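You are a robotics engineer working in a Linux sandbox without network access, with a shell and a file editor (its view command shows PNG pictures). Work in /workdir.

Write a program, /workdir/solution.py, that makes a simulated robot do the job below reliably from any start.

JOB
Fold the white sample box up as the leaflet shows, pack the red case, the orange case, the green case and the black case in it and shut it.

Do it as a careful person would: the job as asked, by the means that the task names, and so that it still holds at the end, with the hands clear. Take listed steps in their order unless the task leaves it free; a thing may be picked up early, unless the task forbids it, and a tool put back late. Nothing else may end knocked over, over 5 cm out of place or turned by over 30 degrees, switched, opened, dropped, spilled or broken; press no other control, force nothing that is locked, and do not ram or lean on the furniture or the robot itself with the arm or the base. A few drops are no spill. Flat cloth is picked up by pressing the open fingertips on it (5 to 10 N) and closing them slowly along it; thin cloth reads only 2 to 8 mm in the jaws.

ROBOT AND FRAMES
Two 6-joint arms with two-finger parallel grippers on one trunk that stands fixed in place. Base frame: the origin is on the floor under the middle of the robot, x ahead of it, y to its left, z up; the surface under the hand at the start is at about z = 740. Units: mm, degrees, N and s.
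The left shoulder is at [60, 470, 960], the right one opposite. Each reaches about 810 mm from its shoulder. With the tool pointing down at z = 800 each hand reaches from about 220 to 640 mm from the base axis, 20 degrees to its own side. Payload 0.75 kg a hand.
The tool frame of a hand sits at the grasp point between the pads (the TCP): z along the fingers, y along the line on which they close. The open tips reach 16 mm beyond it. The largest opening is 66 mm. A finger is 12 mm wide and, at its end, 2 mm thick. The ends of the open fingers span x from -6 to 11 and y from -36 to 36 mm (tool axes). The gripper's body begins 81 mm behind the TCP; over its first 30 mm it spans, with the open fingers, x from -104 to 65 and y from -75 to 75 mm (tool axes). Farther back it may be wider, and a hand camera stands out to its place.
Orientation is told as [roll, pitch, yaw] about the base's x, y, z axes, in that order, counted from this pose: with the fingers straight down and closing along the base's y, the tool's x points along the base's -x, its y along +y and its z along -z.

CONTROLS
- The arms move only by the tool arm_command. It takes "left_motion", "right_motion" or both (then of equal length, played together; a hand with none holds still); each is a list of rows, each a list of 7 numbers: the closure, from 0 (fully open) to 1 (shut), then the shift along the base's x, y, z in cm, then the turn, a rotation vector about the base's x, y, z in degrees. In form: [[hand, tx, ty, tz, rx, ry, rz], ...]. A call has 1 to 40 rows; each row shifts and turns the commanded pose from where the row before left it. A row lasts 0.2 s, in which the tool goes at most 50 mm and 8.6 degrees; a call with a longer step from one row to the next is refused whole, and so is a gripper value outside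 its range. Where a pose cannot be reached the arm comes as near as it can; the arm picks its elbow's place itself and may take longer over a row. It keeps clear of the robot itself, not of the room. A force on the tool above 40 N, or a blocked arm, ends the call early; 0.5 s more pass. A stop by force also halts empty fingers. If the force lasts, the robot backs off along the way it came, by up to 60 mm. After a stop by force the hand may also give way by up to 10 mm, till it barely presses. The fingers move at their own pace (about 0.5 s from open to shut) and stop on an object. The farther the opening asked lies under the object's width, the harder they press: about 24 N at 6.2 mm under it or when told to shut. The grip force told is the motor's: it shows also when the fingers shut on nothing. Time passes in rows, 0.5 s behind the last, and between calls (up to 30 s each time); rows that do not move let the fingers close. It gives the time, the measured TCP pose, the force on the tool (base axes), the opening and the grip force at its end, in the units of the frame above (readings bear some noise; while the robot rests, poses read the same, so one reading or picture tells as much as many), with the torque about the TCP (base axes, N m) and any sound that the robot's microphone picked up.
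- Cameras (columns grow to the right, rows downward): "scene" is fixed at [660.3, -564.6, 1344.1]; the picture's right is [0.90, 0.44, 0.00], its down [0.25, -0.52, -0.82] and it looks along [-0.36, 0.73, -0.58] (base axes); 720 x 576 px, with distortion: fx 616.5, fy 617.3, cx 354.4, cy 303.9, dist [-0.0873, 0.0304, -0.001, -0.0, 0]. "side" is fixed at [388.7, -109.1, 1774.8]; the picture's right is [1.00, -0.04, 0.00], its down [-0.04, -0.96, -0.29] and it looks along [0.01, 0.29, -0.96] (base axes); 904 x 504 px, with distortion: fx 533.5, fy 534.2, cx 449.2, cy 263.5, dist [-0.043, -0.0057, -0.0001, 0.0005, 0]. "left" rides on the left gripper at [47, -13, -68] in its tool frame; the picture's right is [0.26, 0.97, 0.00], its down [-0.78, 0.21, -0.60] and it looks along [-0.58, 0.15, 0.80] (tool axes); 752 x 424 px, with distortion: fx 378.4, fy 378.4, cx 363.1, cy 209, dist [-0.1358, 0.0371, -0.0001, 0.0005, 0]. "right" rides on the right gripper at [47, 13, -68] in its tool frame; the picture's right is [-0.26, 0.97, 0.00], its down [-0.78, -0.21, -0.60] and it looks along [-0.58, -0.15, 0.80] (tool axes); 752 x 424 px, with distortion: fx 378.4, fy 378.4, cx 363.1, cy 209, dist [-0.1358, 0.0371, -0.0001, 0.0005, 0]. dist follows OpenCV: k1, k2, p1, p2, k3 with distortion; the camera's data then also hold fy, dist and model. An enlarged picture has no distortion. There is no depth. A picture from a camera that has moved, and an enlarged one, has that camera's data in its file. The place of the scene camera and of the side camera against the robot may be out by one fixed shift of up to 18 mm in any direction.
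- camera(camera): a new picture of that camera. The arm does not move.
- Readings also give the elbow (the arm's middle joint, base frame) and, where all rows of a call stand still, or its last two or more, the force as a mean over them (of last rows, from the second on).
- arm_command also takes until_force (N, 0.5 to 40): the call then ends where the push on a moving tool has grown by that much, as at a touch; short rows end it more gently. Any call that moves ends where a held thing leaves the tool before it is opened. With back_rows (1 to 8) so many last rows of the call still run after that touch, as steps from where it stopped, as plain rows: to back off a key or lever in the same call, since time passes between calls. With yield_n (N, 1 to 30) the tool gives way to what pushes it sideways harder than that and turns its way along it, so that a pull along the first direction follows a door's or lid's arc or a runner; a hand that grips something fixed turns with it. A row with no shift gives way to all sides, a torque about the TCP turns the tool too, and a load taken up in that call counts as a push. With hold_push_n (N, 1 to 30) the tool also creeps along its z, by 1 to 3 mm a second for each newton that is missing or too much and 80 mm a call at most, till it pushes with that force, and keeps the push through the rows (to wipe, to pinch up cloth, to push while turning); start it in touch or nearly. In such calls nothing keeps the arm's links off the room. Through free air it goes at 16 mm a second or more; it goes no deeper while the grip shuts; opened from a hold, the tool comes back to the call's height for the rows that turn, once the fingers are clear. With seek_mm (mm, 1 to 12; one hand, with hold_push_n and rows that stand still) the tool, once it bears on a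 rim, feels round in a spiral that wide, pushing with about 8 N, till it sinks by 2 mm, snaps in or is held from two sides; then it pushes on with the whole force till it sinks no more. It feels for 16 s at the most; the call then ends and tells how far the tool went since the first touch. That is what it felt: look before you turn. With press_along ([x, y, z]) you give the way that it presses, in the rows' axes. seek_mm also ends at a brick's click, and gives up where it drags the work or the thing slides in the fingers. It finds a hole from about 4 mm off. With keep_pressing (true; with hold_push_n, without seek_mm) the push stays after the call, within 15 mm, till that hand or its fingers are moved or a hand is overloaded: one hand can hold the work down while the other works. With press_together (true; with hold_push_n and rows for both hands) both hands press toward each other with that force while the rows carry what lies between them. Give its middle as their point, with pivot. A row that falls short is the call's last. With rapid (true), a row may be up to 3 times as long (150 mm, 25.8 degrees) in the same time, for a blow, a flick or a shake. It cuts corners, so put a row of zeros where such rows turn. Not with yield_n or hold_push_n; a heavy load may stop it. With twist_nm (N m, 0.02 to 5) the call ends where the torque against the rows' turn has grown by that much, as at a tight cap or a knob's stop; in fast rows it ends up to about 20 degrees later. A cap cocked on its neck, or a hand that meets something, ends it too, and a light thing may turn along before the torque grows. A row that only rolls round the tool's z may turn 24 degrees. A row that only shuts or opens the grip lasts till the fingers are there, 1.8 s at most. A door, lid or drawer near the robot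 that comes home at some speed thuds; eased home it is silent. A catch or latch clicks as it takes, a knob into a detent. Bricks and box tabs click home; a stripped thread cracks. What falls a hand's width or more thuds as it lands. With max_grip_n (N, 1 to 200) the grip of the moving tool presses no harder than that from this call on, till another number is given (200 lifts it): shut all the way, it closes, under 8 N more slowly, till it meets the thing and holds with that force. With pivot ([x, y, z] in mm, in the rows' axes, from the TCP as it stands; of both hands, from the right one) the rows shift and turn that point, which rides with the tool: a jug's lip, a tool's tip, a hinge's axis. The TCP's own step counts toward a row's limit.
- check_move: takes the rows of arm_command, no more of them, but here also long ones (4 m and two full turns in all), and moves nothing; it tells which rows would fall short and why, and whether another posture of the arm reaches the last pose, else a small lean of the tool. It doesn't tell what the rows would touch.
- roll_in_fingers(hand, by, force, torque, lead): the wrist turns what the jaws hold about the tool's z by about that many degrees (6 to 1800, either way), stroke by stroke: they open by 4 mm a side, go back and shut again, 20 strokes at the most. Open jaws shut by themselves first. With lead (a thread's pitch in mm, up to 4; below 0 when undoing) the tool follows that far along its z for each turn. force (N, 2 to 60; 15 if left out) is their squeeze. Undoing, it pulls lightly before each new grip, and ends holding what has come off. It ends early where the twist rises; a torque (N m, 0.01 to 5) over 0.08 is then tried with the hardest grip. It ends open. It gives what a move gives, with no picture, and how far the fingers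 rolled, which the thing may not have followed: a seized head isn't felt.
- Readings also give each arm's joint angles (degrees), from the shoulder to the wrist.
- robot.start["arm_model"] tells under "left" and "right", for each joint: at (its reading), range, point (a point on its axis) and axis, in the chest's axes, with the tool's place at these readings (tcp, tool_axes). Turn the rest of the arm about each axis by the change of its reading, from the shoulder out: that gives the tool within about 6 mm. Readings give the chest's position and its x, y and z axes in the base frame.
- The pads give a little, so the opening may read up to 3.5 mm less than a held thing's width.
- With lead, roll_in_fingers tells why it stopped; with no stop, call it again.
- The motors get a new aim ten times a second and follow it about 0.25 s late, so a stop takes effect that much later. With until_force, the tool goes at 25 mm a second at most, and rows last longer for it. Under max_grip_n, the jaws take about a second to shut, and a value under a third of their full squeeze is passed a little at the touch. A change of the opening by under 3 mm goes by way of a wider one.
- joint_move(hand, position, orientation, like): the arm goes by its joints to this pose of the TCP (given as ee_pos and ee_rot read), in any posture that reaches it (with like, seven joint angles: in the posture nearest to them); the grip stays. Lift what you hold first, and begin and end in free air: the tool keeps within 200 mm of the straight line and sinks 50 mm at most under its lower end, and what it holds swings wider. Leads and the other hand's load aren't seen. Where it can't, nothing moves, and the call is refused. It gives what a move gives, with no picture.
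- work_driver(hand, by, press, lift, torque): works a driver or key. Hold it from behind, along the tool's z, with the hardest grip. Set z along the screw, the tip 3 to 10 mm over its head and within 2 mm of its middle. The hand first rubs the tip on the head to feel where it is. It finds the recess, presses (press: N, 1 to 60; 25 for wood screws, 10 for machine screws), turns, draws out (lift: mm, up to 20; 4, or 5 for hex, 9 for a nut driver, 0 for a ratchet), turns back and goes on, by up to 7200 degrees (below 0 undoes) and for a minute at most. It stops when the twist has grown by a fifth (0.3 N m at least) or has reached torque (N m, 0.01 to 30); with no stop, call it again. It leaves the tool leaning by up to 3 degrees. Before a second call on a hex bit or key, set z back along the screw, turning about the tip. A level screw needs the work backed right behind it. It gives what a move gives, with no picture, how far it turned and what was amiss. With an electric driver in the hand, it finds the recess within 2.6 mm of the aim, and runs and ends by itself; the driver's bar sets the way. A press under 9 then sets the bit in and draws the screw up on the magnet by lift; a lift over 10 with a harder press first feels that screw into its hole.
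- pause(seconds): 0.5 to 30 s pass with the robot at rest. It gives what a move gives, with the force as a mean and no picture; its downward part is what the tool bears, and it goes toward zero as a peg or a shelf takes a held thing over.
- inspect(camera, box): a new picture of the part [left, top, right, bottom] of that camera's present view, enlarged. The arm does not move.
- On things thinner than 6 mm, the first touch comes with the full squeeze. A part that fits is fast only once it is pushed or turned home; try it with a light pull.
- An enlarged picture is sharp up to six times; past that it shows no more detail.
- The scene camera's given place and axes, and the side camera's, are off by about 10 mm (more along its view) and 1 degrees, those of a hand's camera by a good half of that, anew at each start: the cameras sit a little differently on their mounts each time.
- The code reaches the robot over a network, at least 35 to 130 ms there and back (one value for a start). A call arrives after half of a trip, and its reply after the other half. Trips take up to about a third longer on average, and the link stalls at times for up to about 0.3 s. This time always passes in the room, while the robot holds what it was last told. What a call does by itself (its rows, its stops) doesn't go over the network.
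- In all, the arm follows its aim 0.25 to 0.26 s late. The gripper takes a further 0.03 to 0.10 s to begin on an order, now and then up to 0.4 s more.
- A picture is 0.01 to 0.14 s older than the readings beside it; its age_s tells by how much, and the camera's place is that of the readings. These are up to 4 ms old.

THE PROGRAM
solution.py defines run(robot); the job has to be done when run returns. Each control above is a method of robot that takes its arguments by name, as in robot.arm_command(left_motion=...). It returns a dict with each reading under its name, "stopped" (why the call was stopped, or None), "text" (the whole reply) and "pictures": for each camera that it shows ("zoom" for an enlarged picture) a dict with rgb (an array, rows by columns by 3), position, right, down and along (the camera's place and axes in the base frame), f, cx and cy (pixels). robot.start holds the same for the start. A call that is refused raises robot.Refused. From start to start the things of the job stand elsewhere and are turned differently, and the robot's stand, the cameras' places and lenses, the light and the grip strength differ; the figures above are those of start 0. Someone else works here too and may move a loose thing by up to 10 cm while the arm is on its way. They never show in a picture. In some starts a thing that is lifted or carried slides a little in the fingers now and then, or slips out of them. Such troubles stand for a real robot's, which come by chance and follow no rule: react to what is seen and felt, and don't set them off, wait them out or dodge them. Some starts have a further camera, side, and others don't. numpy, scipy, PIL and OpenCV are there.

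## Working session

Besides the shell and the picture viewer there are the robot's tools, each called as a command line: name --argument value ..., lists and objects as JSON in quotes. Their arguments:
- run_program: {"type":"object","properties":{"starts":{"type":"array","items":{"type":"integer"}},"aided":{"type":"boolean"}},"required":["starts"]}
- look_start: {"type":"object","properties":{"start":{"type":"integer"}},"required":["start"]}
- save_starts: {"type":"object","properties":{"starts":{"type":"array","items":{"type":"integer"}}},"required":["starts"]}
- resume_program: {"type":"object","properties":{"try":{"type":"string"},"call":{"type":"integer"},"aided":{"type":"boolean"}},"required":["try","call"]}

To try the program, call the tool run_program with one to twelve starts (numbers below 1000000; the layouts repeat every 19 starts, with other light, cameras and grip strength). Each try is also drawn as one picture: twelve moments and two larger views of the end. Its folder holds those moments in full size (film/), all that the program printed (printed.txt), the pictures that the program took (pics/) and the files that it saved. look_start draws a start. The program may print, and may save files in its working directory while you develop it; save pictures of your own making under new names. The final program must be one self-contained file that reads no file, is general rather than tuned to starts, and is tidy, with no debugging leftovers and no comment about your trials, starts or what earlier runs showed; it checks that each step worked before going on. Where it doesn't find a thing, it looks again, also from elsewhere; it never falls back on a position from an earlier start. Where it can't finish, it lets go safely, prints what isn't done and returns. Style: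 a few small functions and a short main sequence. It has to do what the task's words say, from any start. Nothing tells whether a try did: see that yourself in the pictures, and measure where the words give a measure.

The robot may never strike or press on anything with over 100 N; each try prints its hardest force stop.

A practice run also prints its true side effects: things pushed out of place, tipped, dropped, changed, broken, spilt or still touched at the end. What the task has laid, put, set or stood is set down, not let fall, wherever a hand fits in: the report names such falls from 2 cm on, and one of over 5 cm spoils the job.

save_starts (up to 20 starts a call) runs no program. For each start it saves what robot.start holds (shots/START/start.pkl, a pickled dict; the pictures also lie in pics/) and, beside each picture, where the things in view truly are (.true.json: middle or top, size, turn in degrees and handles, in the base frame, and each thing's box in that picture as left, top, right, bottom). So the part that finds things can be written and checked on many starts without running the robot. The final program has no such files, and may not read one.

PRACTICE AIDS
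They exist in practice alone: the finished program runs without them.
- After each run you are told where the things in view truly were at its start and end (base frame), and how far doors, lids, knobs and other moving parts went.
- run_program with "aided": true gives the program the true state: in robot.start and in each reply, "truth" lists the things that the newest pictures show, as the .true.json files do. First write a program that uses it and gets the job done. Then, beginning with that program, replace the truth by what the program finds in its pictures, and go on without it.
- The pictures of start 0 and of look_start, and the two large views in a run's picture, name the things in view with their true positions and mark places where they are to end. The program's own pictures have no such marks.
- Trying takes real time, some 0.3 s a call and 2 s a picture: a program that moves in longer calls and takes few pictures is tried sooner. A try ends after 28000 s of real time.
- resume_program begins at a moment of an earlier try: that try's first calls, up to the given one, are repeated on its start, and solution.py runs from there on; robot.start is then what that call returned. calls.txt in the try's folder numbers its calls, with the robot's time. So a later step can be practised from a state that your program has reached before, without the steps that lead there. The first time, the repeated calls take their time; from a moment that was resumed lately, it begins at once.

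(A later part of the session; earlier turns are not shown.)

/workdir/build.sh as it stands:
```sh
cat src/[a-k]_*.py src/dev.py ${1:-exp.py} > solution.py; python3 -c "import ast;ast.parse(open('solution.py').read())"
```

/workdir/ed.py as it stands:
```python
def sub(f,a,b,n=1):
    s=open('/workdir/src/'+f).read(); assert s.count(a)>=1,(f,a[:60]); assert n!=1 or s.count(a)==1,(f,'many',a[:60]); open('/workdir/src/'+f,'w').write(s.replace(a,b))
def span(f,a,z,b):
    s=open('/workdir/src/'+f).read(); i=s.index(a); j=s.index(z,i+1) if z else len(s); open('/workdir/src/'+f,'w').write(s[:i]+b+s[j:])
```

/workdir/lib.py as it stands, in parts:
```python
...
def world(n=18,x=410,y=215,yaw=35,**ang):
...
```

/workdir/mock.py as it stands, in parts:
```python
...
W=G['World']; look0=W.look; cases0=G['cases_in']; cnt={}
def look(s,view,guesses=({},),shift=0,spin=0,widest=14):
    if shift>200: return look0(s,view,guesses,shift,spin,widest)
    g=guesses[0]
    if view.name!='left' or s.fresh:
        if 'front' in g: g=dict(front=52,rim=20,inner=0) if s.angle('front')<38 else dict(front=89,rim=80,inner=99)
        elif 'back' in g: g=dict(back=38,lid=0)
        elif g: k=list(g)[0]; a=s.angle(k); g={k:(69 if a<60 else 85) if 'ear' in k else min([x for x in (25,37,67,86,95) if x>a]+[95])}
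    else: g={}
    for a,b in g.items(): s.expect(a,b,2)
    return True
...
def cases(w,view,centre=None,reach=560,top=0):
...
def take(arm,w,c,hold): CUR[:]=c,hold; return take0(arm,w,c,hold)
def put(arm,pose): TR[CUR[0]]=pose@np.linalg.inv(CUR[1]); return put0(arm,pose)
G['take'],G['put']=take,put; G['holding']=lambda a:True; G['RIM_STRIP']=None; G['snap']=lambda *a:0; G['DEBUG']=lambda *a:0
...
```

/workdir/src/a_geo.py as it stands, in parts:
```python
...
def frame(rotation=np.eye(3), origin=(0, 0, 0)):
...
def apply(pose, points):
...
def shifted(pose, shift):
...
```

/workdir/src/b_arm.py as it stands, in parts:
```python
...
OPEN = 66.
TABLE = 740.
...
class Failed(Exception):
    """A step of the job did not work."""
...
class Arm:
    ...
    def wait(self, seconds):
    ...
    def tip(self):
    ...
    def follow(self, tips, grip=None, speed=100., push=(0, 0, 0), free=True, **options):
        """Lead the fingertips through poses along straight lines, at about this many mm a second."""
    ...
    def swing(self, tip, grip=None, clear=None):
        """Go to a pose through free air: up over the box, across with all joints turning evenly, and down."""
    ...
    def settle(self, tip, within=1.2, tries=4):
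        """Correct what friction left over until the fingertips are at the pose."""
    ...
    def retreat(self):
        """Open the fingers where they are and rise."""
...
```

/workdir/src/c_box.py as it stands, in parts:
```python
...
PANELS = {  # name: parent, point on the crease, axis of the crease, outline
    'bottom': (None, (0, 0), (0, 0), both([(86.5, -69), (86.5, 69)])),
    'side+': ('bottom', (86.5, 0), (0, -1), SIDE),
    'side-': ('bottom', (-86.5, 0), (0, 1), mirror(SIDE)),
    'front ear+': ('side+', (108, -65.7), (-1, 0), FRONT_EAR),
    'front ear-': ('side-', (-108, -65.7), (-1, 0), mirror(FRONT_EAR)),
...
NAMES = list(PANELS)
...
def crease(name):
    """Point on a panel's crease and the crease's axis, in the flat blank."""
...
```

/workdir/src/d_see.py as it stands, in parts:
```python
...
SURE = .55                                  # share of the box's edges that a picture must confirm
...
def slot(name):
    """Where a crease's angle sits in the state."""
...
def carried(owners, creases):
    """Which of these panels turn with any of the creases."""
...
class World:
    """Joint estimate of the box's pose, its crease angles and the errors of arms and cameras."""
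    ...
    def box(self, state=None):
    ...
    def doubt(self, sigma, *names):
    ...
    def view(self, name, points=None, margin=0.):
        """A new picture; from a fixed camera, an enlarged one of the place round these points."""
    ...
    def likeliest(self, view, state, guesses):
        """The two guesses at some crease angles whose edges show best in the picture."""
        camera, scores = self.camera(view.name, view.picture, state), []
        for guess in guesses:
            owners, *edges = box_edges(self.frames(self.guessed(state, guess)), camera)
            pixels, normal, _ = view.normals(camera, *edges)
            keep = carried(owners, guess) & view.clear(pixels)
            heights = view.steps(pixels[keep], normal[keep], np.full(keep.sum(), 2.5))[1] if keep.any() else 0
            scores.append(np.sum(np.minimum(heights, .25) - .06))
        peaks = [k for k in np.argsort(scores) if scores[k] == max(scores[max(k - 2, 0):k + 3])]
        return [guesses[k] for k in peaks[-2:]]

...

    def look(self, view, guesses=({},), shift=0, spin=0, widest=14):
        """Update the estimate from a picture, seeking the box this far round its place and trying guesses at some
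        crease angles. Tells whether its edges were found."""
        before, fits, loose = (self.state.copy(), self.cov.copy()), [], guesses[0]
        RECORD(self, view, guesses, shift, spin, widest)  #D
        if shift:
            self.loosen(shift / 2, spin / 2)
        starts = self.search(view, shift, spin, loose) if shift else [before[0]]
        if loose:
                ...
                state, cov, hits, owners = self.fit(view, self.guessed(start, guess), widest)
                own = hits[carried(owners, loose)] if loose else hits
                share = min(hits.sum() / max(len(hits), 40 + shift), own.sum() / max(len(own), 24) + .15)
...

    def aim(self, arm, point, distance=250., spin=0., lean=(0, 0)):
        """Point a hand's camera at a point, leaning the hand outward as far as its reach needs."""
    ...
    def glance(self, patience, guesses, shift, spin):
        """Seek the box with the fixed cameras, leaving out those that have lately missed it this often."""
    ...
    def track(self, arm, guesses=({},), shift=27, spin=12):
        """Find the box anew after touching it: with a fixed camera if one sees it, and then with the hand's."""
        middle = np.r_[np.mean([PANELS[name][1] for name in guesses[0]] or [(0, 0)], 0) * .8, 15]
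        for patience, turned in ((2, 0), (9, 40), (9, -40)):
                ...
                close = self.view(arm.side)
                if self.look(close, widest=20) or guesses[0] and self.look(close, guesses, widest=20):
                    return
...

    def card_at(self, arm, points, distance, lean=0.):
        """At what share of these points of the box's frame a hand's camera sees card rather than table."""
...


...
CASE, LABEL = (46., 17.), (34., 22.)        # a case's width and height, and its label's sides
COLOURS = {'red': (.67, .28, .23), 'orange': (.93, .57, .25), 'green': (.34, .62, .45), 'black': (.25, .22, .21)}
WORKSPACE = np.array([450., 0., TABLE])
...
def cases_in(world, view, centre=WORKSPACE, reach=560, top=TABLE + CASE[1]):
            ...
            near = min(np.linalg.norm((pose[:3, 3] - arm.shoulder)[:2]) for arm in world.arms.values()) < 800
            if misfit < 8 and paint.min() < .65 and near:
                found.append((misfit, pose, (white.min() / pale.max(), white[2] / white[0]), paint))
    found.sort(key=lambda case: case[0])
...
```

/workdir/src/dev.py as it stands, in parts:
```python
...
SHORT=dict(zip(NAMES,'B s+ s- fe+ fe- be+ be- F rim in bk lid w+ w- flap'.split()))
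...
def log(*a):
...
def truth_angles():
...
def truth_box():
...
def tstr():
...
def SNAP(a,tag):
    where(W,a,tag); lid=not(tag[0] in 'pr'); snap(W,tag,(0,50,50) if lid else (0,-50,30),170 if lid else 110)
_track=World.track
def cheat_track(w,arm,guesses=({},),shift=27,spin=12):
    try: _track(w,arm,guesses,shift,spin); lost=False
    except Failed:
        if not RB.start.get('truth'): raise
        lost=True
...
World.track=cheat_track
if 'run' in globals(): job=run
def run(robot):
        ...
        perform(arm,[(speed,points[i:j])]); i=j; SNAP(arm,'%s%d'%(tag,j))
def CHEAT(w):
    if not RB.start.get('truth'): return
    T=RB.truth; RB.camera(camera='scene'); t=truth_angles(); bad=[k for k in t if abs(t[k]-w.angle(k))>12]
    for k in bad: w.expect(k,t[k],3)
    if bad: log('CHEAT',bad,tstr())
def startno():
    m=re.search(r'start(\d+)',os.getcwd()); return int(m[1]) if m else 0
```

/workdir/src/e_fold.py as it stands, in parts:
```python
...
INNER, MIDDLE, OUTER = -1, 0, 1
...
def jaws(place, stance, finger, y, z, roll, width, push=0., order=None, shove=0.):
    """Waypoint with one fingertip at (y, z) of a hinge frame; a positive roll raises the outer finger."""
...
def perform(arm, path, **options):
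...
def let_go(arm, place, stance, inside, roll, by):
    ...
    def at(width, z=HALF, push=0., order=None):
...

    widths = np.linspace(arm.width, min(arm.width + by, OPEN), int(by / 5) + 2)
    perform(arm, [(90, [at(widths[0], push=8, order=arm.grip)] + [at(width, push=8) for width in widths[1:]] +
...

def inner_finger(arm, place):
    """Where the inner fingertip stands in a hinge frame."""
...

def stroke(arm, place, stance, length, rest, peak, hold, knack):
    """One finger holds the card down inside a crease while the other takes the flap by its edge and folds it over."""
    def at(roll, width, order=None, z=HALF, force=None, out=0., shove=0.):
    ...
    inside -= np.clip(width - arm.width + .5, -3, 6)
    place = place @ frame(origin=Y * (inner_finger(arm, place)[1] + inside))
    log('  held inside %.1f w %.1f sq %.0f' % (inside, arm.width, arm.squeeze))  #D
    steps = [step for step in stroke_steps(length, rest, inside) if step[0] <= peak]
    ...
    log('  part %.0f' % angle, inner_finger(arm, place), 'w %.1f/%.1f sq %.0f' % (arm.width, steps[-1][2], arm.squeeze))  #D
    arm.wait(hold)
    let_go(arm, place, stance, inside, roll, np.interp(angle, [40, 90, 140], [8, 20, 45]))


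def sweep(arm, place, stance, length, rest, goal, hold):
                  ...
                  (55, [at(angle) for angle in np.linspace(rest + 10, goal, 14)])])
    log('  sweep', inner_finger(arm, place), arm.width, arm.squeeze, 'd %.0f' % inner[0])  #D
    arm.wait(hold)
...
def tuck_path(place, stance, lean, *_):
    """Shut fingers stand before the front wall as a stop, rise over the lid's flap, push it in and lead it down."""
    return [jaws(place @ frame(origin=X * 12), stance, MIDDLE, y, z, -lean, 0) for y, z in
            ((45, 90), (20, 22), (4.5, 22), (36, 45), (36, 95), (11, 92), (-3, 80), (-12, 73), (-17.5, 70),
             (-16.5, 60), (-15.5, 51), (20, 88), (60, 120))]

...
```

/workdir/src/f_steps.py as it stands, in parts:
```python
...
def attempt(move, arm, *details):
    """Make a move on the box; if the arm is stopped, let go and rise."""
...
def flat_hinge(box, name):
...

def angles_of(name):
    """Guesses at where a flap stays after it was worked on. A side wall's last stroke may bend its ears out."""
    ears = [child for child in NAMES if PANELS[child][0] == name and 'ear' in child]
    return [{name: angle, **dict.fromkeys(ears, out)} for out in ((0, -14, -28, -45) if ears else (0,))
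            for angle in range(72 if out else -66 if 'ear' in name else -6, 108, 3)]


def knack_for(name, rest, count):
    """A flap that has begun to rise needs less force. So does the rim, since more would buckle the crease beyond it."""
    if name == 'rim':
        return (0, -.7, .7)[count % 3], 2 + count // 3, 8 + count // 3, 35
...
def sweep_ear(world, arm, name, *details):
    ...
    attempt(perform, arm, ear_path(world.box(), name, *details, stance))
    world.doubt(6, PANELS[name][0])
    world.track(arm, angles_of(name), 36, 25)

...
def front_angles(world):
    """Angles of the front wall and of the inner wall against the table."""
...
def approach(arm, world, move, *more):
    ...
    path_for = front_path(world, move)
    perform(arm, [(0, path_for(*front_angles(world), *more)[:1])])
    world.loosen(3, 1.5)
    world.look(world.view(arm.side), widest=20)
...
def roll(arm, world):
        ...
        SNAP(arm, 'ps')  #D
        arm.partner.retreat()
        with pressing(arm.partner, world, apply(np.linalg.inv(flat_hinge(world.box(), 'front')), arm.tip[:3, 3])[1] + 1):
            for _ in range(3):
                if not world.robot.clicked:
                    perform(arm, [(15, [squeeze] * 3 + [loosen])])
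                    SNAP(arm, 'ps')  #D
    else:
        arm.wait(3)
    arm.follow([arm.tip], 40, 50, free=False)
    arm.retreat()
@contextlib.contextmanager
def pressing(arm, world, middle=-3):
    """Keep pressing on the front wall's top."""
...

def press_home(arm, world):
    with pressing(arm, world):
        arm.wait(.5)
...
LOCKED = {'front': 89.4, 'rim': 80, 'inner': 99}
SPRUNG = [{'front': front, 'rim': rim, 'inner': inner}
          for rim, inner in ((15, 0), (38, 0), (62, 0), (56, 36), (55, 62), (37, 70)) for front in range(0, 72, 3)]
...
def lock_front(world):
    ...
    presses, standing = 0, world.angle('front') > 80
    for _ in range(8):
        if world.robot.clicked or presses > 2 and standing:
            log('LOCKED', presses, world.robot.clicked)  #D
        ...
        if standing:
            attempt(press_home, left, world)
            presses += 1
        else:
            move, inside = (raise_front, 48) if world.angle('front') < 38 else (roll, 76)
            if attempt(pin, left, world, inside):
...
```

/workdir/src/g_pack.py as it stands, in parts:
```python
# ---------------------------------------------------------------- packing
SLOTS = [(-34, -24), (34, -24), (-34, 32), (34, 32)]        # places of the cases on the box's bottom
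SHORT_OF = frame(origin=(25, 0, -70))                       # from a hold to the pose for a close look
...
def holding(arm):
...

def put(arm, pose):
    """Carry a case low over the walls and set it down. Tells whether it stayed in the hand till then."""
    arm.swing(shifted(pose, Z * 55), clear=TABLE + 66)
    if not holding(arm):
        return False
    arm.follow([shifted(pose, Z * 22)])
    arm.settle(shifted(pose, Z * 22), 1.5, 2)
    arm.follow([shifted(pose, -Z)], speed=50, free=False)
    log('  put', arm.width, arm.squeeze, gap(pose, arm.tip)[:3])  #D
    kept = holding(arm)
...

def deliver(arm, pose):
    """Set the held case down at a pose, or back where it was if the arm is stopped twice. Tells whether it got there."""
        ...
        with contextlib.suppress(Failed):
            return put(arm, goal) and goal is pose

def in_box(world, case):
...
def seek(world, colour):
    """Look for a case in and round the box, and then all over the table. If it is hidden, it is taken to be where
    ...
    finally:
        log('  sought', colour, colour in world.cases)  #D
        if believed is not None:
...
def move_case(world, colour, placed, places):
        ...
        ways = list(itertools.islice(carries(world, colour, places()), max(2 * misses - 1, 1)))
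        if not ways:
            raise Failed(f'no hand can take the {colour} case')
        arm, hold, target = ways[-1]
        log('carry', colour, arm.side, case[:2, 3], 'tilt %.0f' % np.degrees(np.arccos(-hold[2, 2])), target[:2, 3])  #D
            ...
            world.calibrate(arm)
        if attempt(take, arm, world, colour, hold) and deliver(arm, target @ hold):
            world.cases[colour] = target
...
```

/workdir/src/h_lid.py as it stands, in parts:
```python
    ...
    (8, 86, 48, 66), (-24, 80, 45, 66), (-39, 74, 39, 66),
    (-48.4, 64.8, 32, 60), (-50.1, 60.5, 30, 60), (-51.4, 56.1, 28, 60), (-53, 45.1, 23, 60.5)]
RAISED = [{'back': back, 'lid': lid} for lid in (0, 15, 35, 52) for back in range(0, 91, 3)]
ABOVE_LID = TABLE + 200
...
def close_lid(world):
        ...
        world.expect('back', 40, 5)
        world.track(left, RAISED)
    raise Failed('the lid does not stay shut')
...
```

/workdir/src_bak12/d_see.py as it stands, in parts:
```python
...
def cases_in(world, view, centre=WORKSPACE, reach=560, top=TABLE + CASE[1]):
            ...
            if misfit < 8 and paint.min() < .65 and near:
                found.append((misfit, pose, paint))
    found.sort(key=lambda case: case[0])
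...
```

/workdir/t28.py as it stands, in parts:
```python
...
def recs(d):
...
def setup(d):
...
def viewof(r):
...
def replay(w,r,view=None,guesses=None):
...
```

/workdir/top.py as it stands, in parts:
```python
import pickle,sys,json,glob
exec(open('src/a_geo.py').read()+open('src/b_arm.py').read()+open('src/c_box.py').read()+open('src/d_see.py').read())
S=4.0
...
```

```bash
cd /workdir && export OMP_NUM_THREADS=1 OPENBLAS_NUM_THREADS=1; python3 - <<'E'
from ed import *
sub('d_see.py',"found.append((misfit, pose, (white.min() / pale.max(), white[2] / white[0]), paint))","found.append((misfit, pose, paint))")
sub('d_see.py',"paint.min() < .65 and near:","paint.min() < .65 and white.min() > .55 * pale.max() and near:")
sub('d_see.py',"'black': (.25, .22, .21)","'black': (.2, .18, .17)")
# subject of a look
sub('d_see.py','''    def look(self, view, guesses=({},), shift=0, spin=0, widest=14):
        """Update the estimate from a picture, seeking the box this far round its place and trying guesses at some
        crease angles. Tells whether its edges were found."""
        before, fits, loose = (self.state.copy(), self.cov.copy()), [], guesses[0]
''','''    def look(self, view, guesses=({},), shift=0, spin=0, widest=14, subject=()):
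        """Update the estimate from a picture, seeking the box this far round its place and trying guesses at some
        crease angles. Tells whether its edges were found, those of the subject or the first guessed panel among them."""
        before, fits, loose = (self.state.copy(), self.cov.copy()), [], guesses[0]
        subject = [*subject, *loose][:1]
''')
sub('d_see.py',"own = hits[carried(owners, loose)] if loose else hits","own = hits[carried(owners, subject)] if subject else hits")
sub('d_see.py',"if self.look(close, widest=20) or guesses[0]","if self.look(close, widest=20, subject=guesses[0]) or guesses[0]")
sub('d_see.py','The two guesses at','The three guesses at')
sub('d_see.py',"for k in peaks[-2:]]","for k in peaks[-3:]]")
span('f_steps.py','def angles_of(name):','def knack_for','''def angles_of(name):
    """Guesses at where a flap stays after it was worked on. An ear leans its wall, and a wall may bend its ears out."""
    if 'ear' in name:
        return [{name: angle, PANELS[name][0]: wall} for wall in range(66, 100, 4) for angle in range(-64, 105, 4)]
    ears = [child for child in NAMES if PANELS[child][0] == name and 'ear' in child]
    return [{name: angle, **dict.fromkeys(ears, out)} for out in ((0, -14, -28, -45) if ears else (0,))
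            for angle in range(72 if out else -6, 108, 3)]


''')
sub('f_steps.py',"    world.doubt(6, PANELS[name][0])\n","")
# packing
sub('g_pack.py',"SLOTS = [(-34, -24), (34, -24), (-34, 32), (34, 32)]        # places of the cases on the box's bottom","SLOTS = [(-34, 38), (34, 38), (-34, -14), (34, -14)]        # places on the box's bottom, clear of the lid's flap")
sub('g_pack.py','''def put(arm, pose):
    """Carry a case low over the walls and set it down. Tells whether it stayed in the hand till then."""
    arm.swing(shifted(pose, Z * 55), clear=TABLE + 66)
    if not holding(arm):
        return False
    arm.follow([shifted(pose, Z * 22)])
    arm.settle(shifted(pose, Z * 22), 1.5, 2)
    arm.follow([shifted(pose, -Z)], speed=50, free=False)
''','''def put(arm, pose, aside):
    """Carry a case low over the walls, lower it a little aside of its place, and set it down there.
    Tells whether it stayed in the hand till then."""
    arm.swing(shifted(pose, aside + Z * 55), clear=TABLE + 66)
    if not holding(arm):
        return False
    arm.follow([shifted(pose, aside + Z * 22)])
    arm.settle(shifted(pose, aside + Z * 22), 1.5, 2)
    arm.follow([shifted(pose, step) for step in (aside + Z * 11, Z * 5, -Z)], speed=40, free=False)
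''')
sub('g_pack.py',"def deliver(arm, pose):","def deliver(arm, pose, aside):")
sub('g_pack.py',"return put(arm, goal) and goal is pose","return put(arm, goal, aside) and goal is pose")
sub('g_pack.py',"        if attempt(take, arm, world, colour, hold) and deliver(arm, target @ hold):","        aside = -10 * world.box()[:3, 1] * in_box(world, target)\n        if attempt(take, arm, world, colour, hold) and deliver(arm, target @ hold, aside):")
sub('g_pack.py',"        if not ways:\n","        if not ways:\n            seek(world, colour)\n")
sub('g_pack.py',"        log('  sought', colour, colour in world.cases)  #D","        log('  sought', colour, {c: apply(np.linalg.inv(world.box()), p[:3, 3])[:2].round() for c, p in world.cases.items()})  #D")
# lid
sub('h_lid.py',"(-51.4, 56.1, 28, 60)","(-52.2, 52.5, 26, 60)")
sub('h_lid.py',"RAISED = [{'back': back, 'lid': lid} for lid in (0, 15, 35, 52) for back in range(0, 91, 3)]","""RAISED = [{'back': back, 'lid': lid, 'flap': 57} for lid in (0, 15, 35, 52) for back in range(0, 91, 3)]
AJAR = [{'back': 85, 'lid': lid, 'flap': flap} for flap in (57, 87) for lid in range(57, 97, 3)]""")
sub('h_lid.py',"world.track(left, RAISED)","world.track(left, RAISED + AJAR * int(raised))")
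sub('e_fold.py',"""    return [jaws(place @ frame(origin=X * 12), stance, MIDDLE, y, z, -lean, 0) for y, z in
            ((45, 90), (20, 22), (4.5, 22), (36, 45), (36, 95), (11, 92), (-3, 80), (-12, 73), (-17.5, 70),
             (-16.5, 60), (-15.5, 51), (20, 88), (60, 120))]""","""    way = [(55, 95), (20, 22), (4.5, 22), (36, 45), (36, 95), (11, 92), (-3, 80), (-12, 73), (-17.5, 70),
           (-16.5, 60), (-15.5, 51), (20, 88), (60, 120)]
    return [jaws(place @ frame(origin=X * 12), stance, MIDDLE, y, z, -lean, 0) for y, z in way]""")
sub('f_steps.py',"""    perform(arm, [(0, path_for(*front_angles(world), *more)[:1])])
""","""    arm.swing(path_for(*front_angles(world), *more)[0][0], OPEN)
""")
# front
sub('f_steps.py',"    for _ in range(8):\n        if world.robot.clicked or","    for count in range(11):\n        if world.robot.clicked or")
sub('f_steps.py',"if world.angle('front') < 38 else","if world.angle('front') < max(45 - 7 * count, 23) else")
span('f_steps.py',"        arm.partner.retreat()\n        with pressing","    else:\n        arm.wait(3)","""        arm.partner.retreat()
        for aside in itertools.takewhile(lambda _: not world.robot.clicked, (0, -5, 5)):
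            middle = apply(np.linalg.inv(flat_hinge(world.box(), 'front')), arm.tip[:3, 3])[1]
            with pressing(arm.partner, world, middle + aside):
                for _ in range(2):
                    if not world.robot.clicked:
                        perform(arm, [(15, [squeeze] * 3 + [loosen])])
                        SNAP(arm, 'ps')  #D
""")
sub('f_steps.py',"""def press_home(arm, world):
    with pressing(arm, world):""","""def press_home(arm, world, middle):
    with pressing(arm, world, middle):""")
sub('f_steps.py',"def pressing(arm, world, middle=-3):","def pressing(arm, world, middle):")
sub('f_steps.py',"attempt(press_home, left, world)","attempt(press_home, left, world, (-3, -7, 1)[presses % 3])")
# release where the finger stands
sub('e_fold.py',"""    widths = np.linspace(arm.width, min(arm.width + by""","""    place = under_finger(arm, place, inside)
    widths = np.linspace(arm.width, min(arm.width + by""")
sub('e_fold.py',"    place = place @ frame(origin=Y * (inner_finger(arm, place)[1] + inside))\n","    place = under_finger(arm, place, inside)\n")
sub('e_fold.py',"def stroke(arm,",'''def under_finger(arm, place, inside):
    """The hinge frame, slid along with the inner fingertip that stands this far inside its crease."""
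    return place @ frame(origin=Y * (inner_finger(arm, place)[1] + inside))


def stroke(arm,''')
sub('e_fold.py',"""    arm.wait(hold)
    perform(arm, [(90, [at(angle, 9)""","""    arm.wait(hold)
    place = under_finger(arm, place, -inner[0])
    perform(arm, [(90, [at(angle, 7)""")
sub('e_fold.py',"arm.width, arm.squeeze, 'd %.0f' % inner[0])","arm.width, arm.squeeze, 'd %.0f' % inner[0], arm.force.round(), arm.q, arm.goal)")
E
cat > t38.py <<'E'
from t28 import *
import time
def job(d):
    R=recs(d); w=setup(d); o=[]
    for r in R:
        g=r['guesses'][0]
        if len(g)==1 and 'ear' in list(g)[0]:
            k=list(g)[0]; p=PANELS[k][0]; t0=time.time(); ok,s,sh=replay(w,r,guesses=angles_of(k)); t=r['truth']
            if k in t:
                f=lambda s:max(abs(s[slot(x)]-t[x]) for x in (k,p) if x in t)
                o.append((d[-3:],r['n'],r['name'],r['share']>SURE,f(r['out']),ok,f(s),time.time()-t0))
    return o
from multiprocessing import Pool
O=sum(Pool(2).map(job,sorted(glob.glob('runs/075*')),1),[])
print(len(O),'old ok',sum(o[3] for o in O),'bad',sum(o[3] and o[4]>6 for o in O),'new ok',sum(o[5] for o in O),'bad',sum(o[5] and o[6]>6 for o in O),np.mean([o[7] for o in O]))
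for o in O:
    if o[5] and o[6]>6: print(o[:3],o[3],round(o[4]),round(o[6]))
E
timeout 500 python3 t38.py
```

```text
107 old ok 66 bad 8 new ok 68 bad 13 2.1926481456400078
('101', 96, 'scene') False 14 14
('101', 131, 'scene') True 61 61
('110', 144, 'side') True 6 13
('110', 159, 'side') True 3 66
('110', 174, 'side') True 26 26
('t77', 115, 'side') False 8 40
('t77', 168, 'side') True 105 106
('t77', 188, 'side') True 15 15
('t92', 178, 'scene') True 1 67
('t92', 186, 'scene') True 4 10
('t94', 136, 'side') True 58 58
('t97', 110, 'side') True 14 15
('t97', 120, 'side') True 0 61
```

```bash
cd /workdir && export OMP_NUM_THREADS=1 OPENBLAS_NUM_THREADS=1; cat > t39.py <<'E'
from t28 import *
import time
def job(d):
    R=recs(d); w=setup(d); o=[]
    for r,c in zip(R,R[1:]):
        g=r['guesses'][0]
        if g and r['name'] in('side','scene') and c['name']=='left' and c['n']==r['n']+1:
            k=list(g)[0]; G=SPRUNG+[LOCKED]*3 if k=='front' else RAISED+AJAR if k=='back' else angles_of(k)
            ok,s,sh=replay(w,r,guesses=G); t=r['truth']|c['truth']
            if not ok or k not in t: continue
            s,cov=w.state.copy(),w.cov.copy(); v=viewof(c); res=[s[slot(k)]-t[k]]
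            for kw in (dict(subject=G[0]),dict(guesses=G)):
                w.state[:],w.cov=s,cov.copy(); ok=w.look(v,widest=20,**kw); res.append(w.angle(k)-t[k] if ok else None)
            o.append((d[-3:],r['n'],k,*[x if x is None else round(x) for x in res]))
    return o
from multiprocessing import Pool
O=sum(Pool(2).map(job,sorted(glob.glob('runs/075*')),1),[])
for k in('side','ear','rim','front','wing','flap','back'):
    o=[x for x in O if x[2].strip('+-').endswith(k)]; print(k,len(o),'neither',sum(x[4] is None and x[5] is None for x in o))
    for x in o:
        if max(abs(v or 0) for v in x[3:])>6: print('   ',x)
E
timeout 550 python3 t39.py
```

```text
side 54 neither 0
    ('101', 60, 'side+', -7, -6, 0)
ear 46 neither 23
    ('101', 131, 'back ear-', -61, None, -1)
    ('110', 159, 'back ear-', -66, None, 0)
    ('110', 174, 'front ear-', -26, None, -1)
    ('t77', 168, 'back ear-', -106, None, None)
    ('t77', 188, 'back ear-', 15, None, None)
    ('t92', 178, 'front ear-', -67, None, 1)
    ('t92', 186, 'front ear-', 10, None, -79)
    ('t94', 136, 'back ear-', -58, None, 0)
    ('t97', 110, 'front ear+', 8, None, None)
    ('t97', 120, 'back ear+', -61, None, 0)
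rim 7 neither 0
front 14 neither 0
    ('101', 233, 'front', -6, -1, -11)
    ('101', 258, 'front', -2, -2, -43)
    ('110', 320, 'front', -2, -2, -27)
    ('110', 374, 'front', 0, 0, -52)
    ('t77', 293, 'front', 1, 1, -25)
    ('t92', 257, 'front', 7, None, -7)
    ('t92', 278, 'front', 5, 0, -7)
    ('t92', 299, 'front', 8, None, -1)
wing 27 neither 5
    ('t77', 504, 'wing+', -8, -1, 4)
    ('t98', 482, 'wing+', -9, -4, 3)
flap 11 neither 0
    ('t77', 569, 'flap', 25, None, 7)
    ('t77', 578, 'flap', 15, None, 1)
    ('t92', 563, 'flap', -8, -5, -3)
    ('t92', 582, 'flap', 2, 1, -62)
    ('t94', 477, 'flap', -8, None, 1)
    ('t94', 487, 'flap', -28, None, -56)
    ('t98', 563, 'flap', 15, None, -1)
back 7 neither 2
    ('t77', 604, 'back', -10, None, None)
    ('t77', 631, 'back', -13, None, None)
    ('t94', 522, 'back', -8, 0, 0)
```

```bash
cd /workdir && export OMP_NUM_THREADS=1 OPENBLAS_NUM_THREADS=1; python3 - <<'E'
from ed import *
span('d_see.py',"        middle = np.r_[np.mean([PANELS","    def card_at",'''        subject = list(guesses[0])[:1]
        middle = np.r_[np.multiply(PANELS[(subject + ['bottom'])[0]][1], .8), 15]
        found = self.glance(2, guesses, shift, spin)
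        if found and self.look(self.view(arm.side), widest=20, subject=subject):
            return
        for turned in (0, 40, -40):
            self.aim(arm, apply(self.box(), middle), 225 + shift, turned)
            if self.look(self.view(arm.side), guesses, 0 if found and not turned else shift, spin, 20):
                return
            found = found or self.glance(9, guesses, 130, 45)
            shift, spin = (27, 12) if found else (130, 45)
        if not found:
            raise Failed('the box was lost from sight')

''')
span('dev.py',"_track=World.track","if 'run' in globals","""_track=World.track
def log_track(w,arm,guesses=({},),shift=27,spin=12):
    _track(w,arm,guesses,shift,spin); CHEAT(w)
World.track=log_track
""")
span('dev.py',"def CHEAT(w):","def startno","""def CHEAT(w):
    t=truth_angles(); b=truth_box(); bad=['%s~%.0f'%(SHORT[k],w.angle(k)) for k in t if abs(t[k]-w.angle(k))>(10 if k not in('rim','inner') and 'ear' not in k else 20)]
    if bad or b and np.linalg.norm(b['centre'][:2]-w.state[:2])>22: log('MISEST',bad,w.state[:2],tstr())
""")
E
sh build.sh; G='ERR|FAIL|END' timeout 200 python3 mock.py 0 | tail -5; cp -r src src_bak13
```

```text
[29 44s] ERR     world.track(arm)     ~~~~~~~~~~~^^^^^   File "solution.py", line 862, in track     if found and self.look(self.view(arm.side), widest=20, subject=subject):                  ~~~~~~~~~^^^^^^^^^^^^^^^^^^^^^^^^^^^^^^^^^^^^^^^^^^^^^^^^^ TypeError: look() got an unexpected keyword argumen
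```

```bash
cd /workdir && export OMP_NUM_THREADS=1 OPENBLAS_NUM_THREADS=1; sed -i 's/^def look(s,view,guesses=({},),shift=0,spin=0,widest=14):/def look(s,view,guesses=({},),shift=0,spin=0,widest=14,subject=()):/' mock.py; G='ERR|FAIL|END|carry' timeout 200 python3 mock.py 0 | tail -12
```

```text
[316 595s] carry red left [426.  -49.2] tilt 15 [350.4 191.6]
[323 602s] ERR     if attempt(take, arm, world, colour, hold) and deliver(arm, target @ hold, aside):                                                    ~~~~~~~^^^^^^^^^^^^^^^^^^^^^^^^^^^   File "solution.py", line 1668, in deliver     return put(arm, goal, aside) and goal is pose            ~~~^^^^
```

```bash
cd /workdir && export OMP_NUM_THREADS=1 OPENBLAS_NUM_THREADS=1; sed -i 's/def put(arm,pose):/def put(arm,pose,*a):/; s/put0(arm,pose)/put0(arm,pose,*a)/' mock.py; (G='ERR|FAIL|END|carry' timeout 200 python3 mock.py 0 | tail -12) & G='ERR|FAIL|END|carry' timeout 200 python3 mock.py 13 | tail -14; wait
```

```text
Not done: could not shut the lid (the lid does not stay shut), so the later steps are left undone too.
[316 595s] carry red left [426.  -49.2] tilt 15 [350.4 191.6]
[332 611s] carry orange left [612.6  80.3] tilt 30 [470.  80.]
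[344 626s] carry orange left [470.  80.] tilt 0 [406.1 230.6]
[360 641s] carry green right [ 484.5 -156.5] tilt 0 [370. -60.]
[373 657s] carry green left [370. -60.] tilt 10 [380.2 149. ]
[390 677s] carry black left [345.  24.] tilt 0 [435.9 188. ]
[654 1185s] STEP FAILED the lid does not stay shut
[659 1191s] END
Not done: could not shut the lid (the lid does not stay shut), so the later steps are left undone too.
[318 606s] carry red right [ 297.  -225.5] tilt 0 [330. -20.]
[331 626s] carry red left [330. -20.] tilt 0 [353.1 160.1]
[348 646s] carry orange right [ 432.7 -368. ] tilt 0 [330. -20.]
[361 663s] carry orange left [330. -20.] tilt 0 [414.8 188.8]
[378 684s] carry green right [ 514.2 -235.9] tilt 0 [330. -20.]
[391 701s] carry green left [330. -20.] tilt 0 [375.1 112.9]
[408 723s] carry black right [ 421.7 -257.3] tilt 0 [330. -20.]
[421 739s] carry black left [330. -20.] tilt 0 [436.7 141.7]
[686 1253s] STEP FAILED the lid does not stay shut
[691 1259s] END
```

run_program --starts '[118,119,121,122,123,124,125,126,127,128,129,131]' --aided true

```text
start 118: the program ran to its end; ended at 1315 s after 693 calls; force stops 5, the hardest at 42 N; side effects: none; picture: runs/076_start118/film.png
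truly, at the start (base frame, mm): white sample box middle [361.0, 115.0, 741.0], turned 35.0 degrees; case middle [580.0, -141.0, 748.0], turned 159.0 degrees; white sample box inside top [360.0, 117.0, 743.0], turned 35.0 degrees; case middle [544.0, -23.0, 748.0], turned 53.0 degrees; case middle [506.0, -97.0, 748.0], turned 97.0 degrees; case middle [625.0, 75.0, 748.0], turned 104.0 degrees; white sample box back wall middle [309.0, 190.0, 741.0], turned to -0.0 degrees (shut 90.0, open 0.0); white sample box left side middle [272.0, 54.0, 741.0], turned to 0.0 degrees (shut 90.0, open 0.0); white sample box left back ear middle [221.0, 128.0, 741.0], turned to 0.0 degrees (shut 90.0, open 0.0); white sample box front wall middle [413.0, 41.0, 741.0], turned to -0.0 degrees (shut 90.0, open 0.0); white sample box right side middle [450.0, 177.0, 741.0], turned to 0.0 degrees (shut 90.0, open 0.0); white sample box left front ear middle [325.0, -22.0, 741.0], turned to -0.0 degrees (shut 90.0, open 0.0); white sample box right back ear middle [398.0, 251.0, 741.0], turned to 0.0 degrees (shut 90.0, open 0.0); white sample box wall top middle [427.0, 20.0, 741.0], turned to -0.0 degrees (shut 90.0, open 0.0); white sample box lid middle [261.0, 260.0, 741.0], turned to 0.0 degrees (shut 90.0, open 0.0); white sample box left lid wing middle [179.0, 207.0, 741.0], turned to 0.0 degrees (shut 90.0, open 0.0)
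truly, at the end (base frame, mm): white sample box middle [456.0, 37.0, 741.0], turned 5.0 degrees; case middle [421.0, 62.0, 751.0], turned 102.0 degrees; white sample box inside top [456.0, 39.0, 743.0], turned 5.0 degrees; case middle [496.0, 68.0, 751.0], turned 0.0 degrees; case middle [426.0, 16.0, 751.0], turned -168.0 degrees; case middle [494.0, 21.0, 751.0], turned -1.0 degrees; white sample box lid flap middle [443.0, 181.0, 899.0], turned to 52.1 degrees (shut 90.0, open 0.0); white sample box left lid wing middle [363.0, 144.0, 833.0], turned to 83.8 degrees (shut 90.0, open 0.0); box leaflet middle [601.0, 419.0, 873.0], turned -43.0 degrees; white sample box lid middle [445.0, 166.0, 825.0], turned to 34.5 degrees (shut 90.0, open 0.0); white sample box right lid wing middle [529.0, 159.0, 833.0], turned to 86.3 degrees (shut 90.0, open 0.0); white sample box left back ear middle [388.0, 99.0, 763.0], turned to 85.3 degrees (shut 90.0, open 0.0); white sample box back wall middle [448.0, 124.0, 753.0], turned to 33.6 degrees (shut 90.0, open 0.0); white sample box right back ear middle [513.0, 109.0, 763.0], turned to 87.5 degrees (shut 90.0, open 0.0); white sample box left side middle [370.0, 29.0, 763.0], turned to 89.0 degrees (shut 90.0, open 0.0); white sample box left front ear middle [402.0, -34.0, 763.0], turned to 89.5 degrees (shut 90.0, open 0.0)
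truly, parts that move: white sample box back wall turns from 90 (shut) to 0 (open) degrees: -0 at the start, -0.5 to 67.3 on the way, 33.6 at the end; white sample box left side turns from 90 (shut) to 0 (open) degrees: 0 at the start, 0 to 138.8 on the way, 89 at the end; white sample box left back ear turns from 90 (shut) to 0 (open) degrees: 0 at the start, -9.3 to 147.2 on the way, 85.3 at the end; white sample box front wall turns from 90 (shut) to 0 (open) degrees: -0 at the start, -0.1 to 90.1 on the way, 89.3 at the end; white sample box right side turns from 90 (shut) to 0 (open) degrees: 0 at the start, 0 to 142.8 on the way, 88.8 at the end; white sample box left front ear turns from 90 (shut) to 0 (open) degrees: -0 at the start, -9.3 to 147.7 on the way, 89.5 at the end; white sample box right back ear turns from 90 (shut) to 0 (open) degrees: 0 at the start, -18.8 to 151.5 on the way, 87.5 at the end; white sample box wall top turns from 90 (shut) to 0 (open) degrees: -0 at the start, -0.4 to 90.3 on the way, 84.5 at the end
Not done: could not shut the lid (the lid does not stay shut), so the later steps are left undone too.

start 119: the program ran to its end; ended at 1324 s after 733 calls; force stops 2, the hardest at 45 N; side effects: none; picture: runs/076_start119/film.png
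truly, at the start (base frame, mm): white sample box middle [326.0, 283.0, 741.0], turned 58.0 degrees; case middle [464.0, 71.0, 748.0], turned -120.0 degrees; white sample box inside top [324.0, 284.0, 743.0], turned 58.0 degrees; case middle [562.0, 18.0, 748.0], turned 98.0 degrees; case middle [601.0, -194.0, 748.0], turned -54.0 degrees; case middle [363.0, 31.0, 748.0], turned -172.0 degrees; white sample box left front ear middle [348.0, 142.0, 741.0], turned to -0.0 degrees (shut 90.0, open 0.0); white sample box left side middle [269.0, 191.0, 741.0], turned to 0.0 degrees (shut 90.0, open 0.0); white sample box front wall middle [403.0, 235.0, 741.0], turned to -0.0 degrees (shut 90.0, open 0.0); white sample box back wall middle [249.0, 331.0, 741.0], turned to -0.0 degrees (shut 90.0, open 0.0); white sample box wall top middle [424.0, 222.0, 741.0], turned to -0.0 degrees (shut 90.0, open 0.0); white sample box right side middle [383.0, 375.0, 741.0], turned to 0.0 degrees (shut 90.0, open 0.0); white sample box inner wall middle [445.0, 209.0, 741.0], turned to 0.0 degrees (shut 90.0, open 0.0); white sample box left back ear middle [192.0, 239.0, 741.0], turned to 0.0 degrees (shut 90.0, open 0.0); white sample box right front ear middle [462.0, 326.0, 741.0], turned to -0.0 degrees (shut 90.0, open 0.0); white sample box right back ear middle [306.0, 422.0, 741.0], turned to 0.0 degrees (shut 90.0, open 0.0)
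truly, at the end (base frame, mm): white sample box middle [427.0, 56.0, 741.0], turned 8.0 degrees; white sample box inside top [427.0, 58.0, 743.0], turned 8.0 degrees; box leaflet middle [547.0, 484.0, 873.0], turned -37.0 degrees; white sample box back wall middle [418.0, 126.0, 763.0], turned to 87.3 degrees (shut 90.0, open 0.0); white sample box left back ear middle [357.0, 113.0, 763.0], turned to 89.3 degrees (shut 90.0, open 0.0); white sample box right back ear middle [480.0, 130.0, 763.0], turned to 89.3 degrees (shut 90.0, open 0.0); white sample box lid middle [426.0, 63.0, 781.0], turned to 95.7 degrees (shut 90.0, open 0.0); white sample box left lid wing middle [345.0, 50.0, 765.0], turned to 90.1 degrees (shut 90.0, open 0.0); white sample box left side middle [342.0, 44.0, 763.0], turned to 89.7 degrees (shut 90.0, open 0.0); white sample box right lid wing middle [507.0, 73.0, 765.0], turned to 94.0 degrees (shut 90.0, open 0.0); white sample box right side middle [513.0, 68.0, 763.0], turned to 89.7 degrees (shut 90.0, open 0.0)
truly, parts that move: white sample box left front ear turns from 90 (shut) to 0 (open) degrees: -0 at the start, -27.9 to 148.1 on the way, 89.5 at the end; white sample box left side turns from 90 (shut) to 0 (open) degrees: 0 at the start, 0 to 146.5 on the way, 89.7 at the end; white sample box front wall turns from 90 (shut) to 0 (open) degrees: -0 at the start, -0.3 to 90.6 on the way, 89.3 at the end; white sample box back wall turns from 90 (shut) to 0 (open) degrees: -0 at the start, -0.4 to 90.6 on the way, 87.3 at the end; white sample box wall top turns from 90 (shut) to 0 (open) degrees: -0 at the start, -0 to 92.3 on the way, 86.2 at the end; white sample box right side turns from 90 (shut) to 0 (open) degrees: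 0 at the start, 0 to 143.3 on the way, 89.7 at the end; white sample box inner wall turns from 90 (shut) to 0 (open) degrees: 0 at the start, -6.1 to 109.3 on the way, 92.9 at the end; white sample box left back ear turns from 90 (shut) to 0 (open) degrees: 0 at the start, -27.9 to 149.9 on the way, 89.3 at the end
The box is folded, packed and shut.

start 121: the program ran to its end; ended at 1117 s after 611 calls; force stops 1, the hardest at 40 N; side effects: none; picture: runs/076_start121/film.png
truly, at the start (base frame, mm): white sample box middle [393.0, 132.0, 741.0], turned 61.0 degrees; case middle [600.0, -35.0, 748.0], turned -82.0 degrees; white sample box inside top [392.0, 133.0, 743.0], turned 61.0 degrees; case middle [602.0, 83.0, 748.0], turned -38.0 degrees; case middle [519.0, -146.0, 748.0], turned 112.0 degrees; case middle [469.0, -74.0, 748.0], turned 43.0 degrees; white sample box back wall middle [314.0, 177.0, 741.0], turned to -0.0 degrees (shut 90.0, open 0.0); white sample box right side middle [446.0, 227.0, 741.0], turned to 0.0 degrees (shut 90.0, open 0.0); white sample box right back ear middle [368.0, 270.0, 741.0], turned to 0.0 degrees (shut 90.0, open 0.0); white sample box front wall middle [472.0, 88.0, 741.0], turned to -0.0 degrees (shut 90.0, open 0.0); white sample box left side middle [340.0, 38.0, 741.0], turned to 0.0 degrees (shut 90.0, open 0.0); white sample box wall top middle [494.0, 76.0, 741.0], turned to -0.0 degrees (shut 90.0, open 0.0); white sample box right front ear middle [527.0, 181.0, 741.0], turned to -0.0 degrees (shut 90.0, open 0.0); white sample box left back ear middle [262.0, 82.0, 741.0], turned to 0.0 degrees (shut 90.0, open 0.0); white sample box lid middle [240.0, 219.0, 741.0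], turned to 0.0 degrees (shut 90.0, open 0.0); white sample box inner wall middle [515.0, 64.0, 741.0], turned to 0.0 degrees (shut 90.0, open 0.0)
truly, at the end (base frame, mm): white sample box middle [425.0, 53.0, 741.0], turned 4.0 degrees; white sample box inside top [425.0, 55.0, 743.0], turned 4.0 degrees; box leaflet middle [591.0, 464.0, 873.0], turned -47.0 degrees; white sample box left back ear middle [358.0, 114.0, 763.0], turned to 89.3 degrees (shut 90.0, open 0.0); white sample box back wall middle [420.0, 123.0, 763.0], turned to 87.3 degrees (shut 90.0, open 0.0); white sample box lid middle [424.0, 60.0, 781.0], turned to 95.7 degrees (shut 90.0, open 0.0); white sample box left lid wing middle [342.0, 52.0, 765.0], turned to 88.7 degrees (shut 90.0, open 0.0); white sample box left side middle [338.0, 47.0, 763.0], turned to 89.7 degrees (shut 90.0, open 0.0); white sample box right lid wing middle [505.0, 64.0, 765.0], turned to 92.8 degrees (shut 90.0, open 0.0)
truly, parts that move: white sample box back wall turns from 90 (shut) to 0 (open) degrees: -0 at the start, -0.3 to 90.6 on the way, 87.3 at the end; white sample box right side turns from 90 (shut) to 0 (open) degrees: 0 at the start, 0 to 140.3 on the way, 89.7 at the end; white sample box right back ear turns from 90 (shut) to 0 (open) degrees: 0 at the start, -12.3 to 149.5 on the way, 89.4 at the end; white sample box front wall turns from 90 (shut) to 0 (open) degrees: -0 at the start, -0.2 to 90.3 on the way, 89.3 at the end; white sample box left side turns from 90 (shut) to 0 (open) degrees: 0 at the start, 0 to 141.5 on the way, 89.7 at the end; white sample box wall top turns from 90 (shut) to 0 (open) degrees: -0 at the start, -0 to 88.3 on the way, 87.8 at the end; white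 sample box right front ear turns from 90 (shut) to 0 (open) degrees: -0 at the start, -12.3 to 144.7 on the way, 89.5 at the end; white sample box left back ear turns from 90 (shut) to 0 (open) degrees: 0 at the start, -15.7 to 149.8 on the way, 89.3 at the end
The box is folded, packed and shut.

start 122: the program ran to its end; ended at 1323 s after 638 calls; force stops 2, the hardest at 40 N; side effects: none; picture: runs/076_start122/film.png
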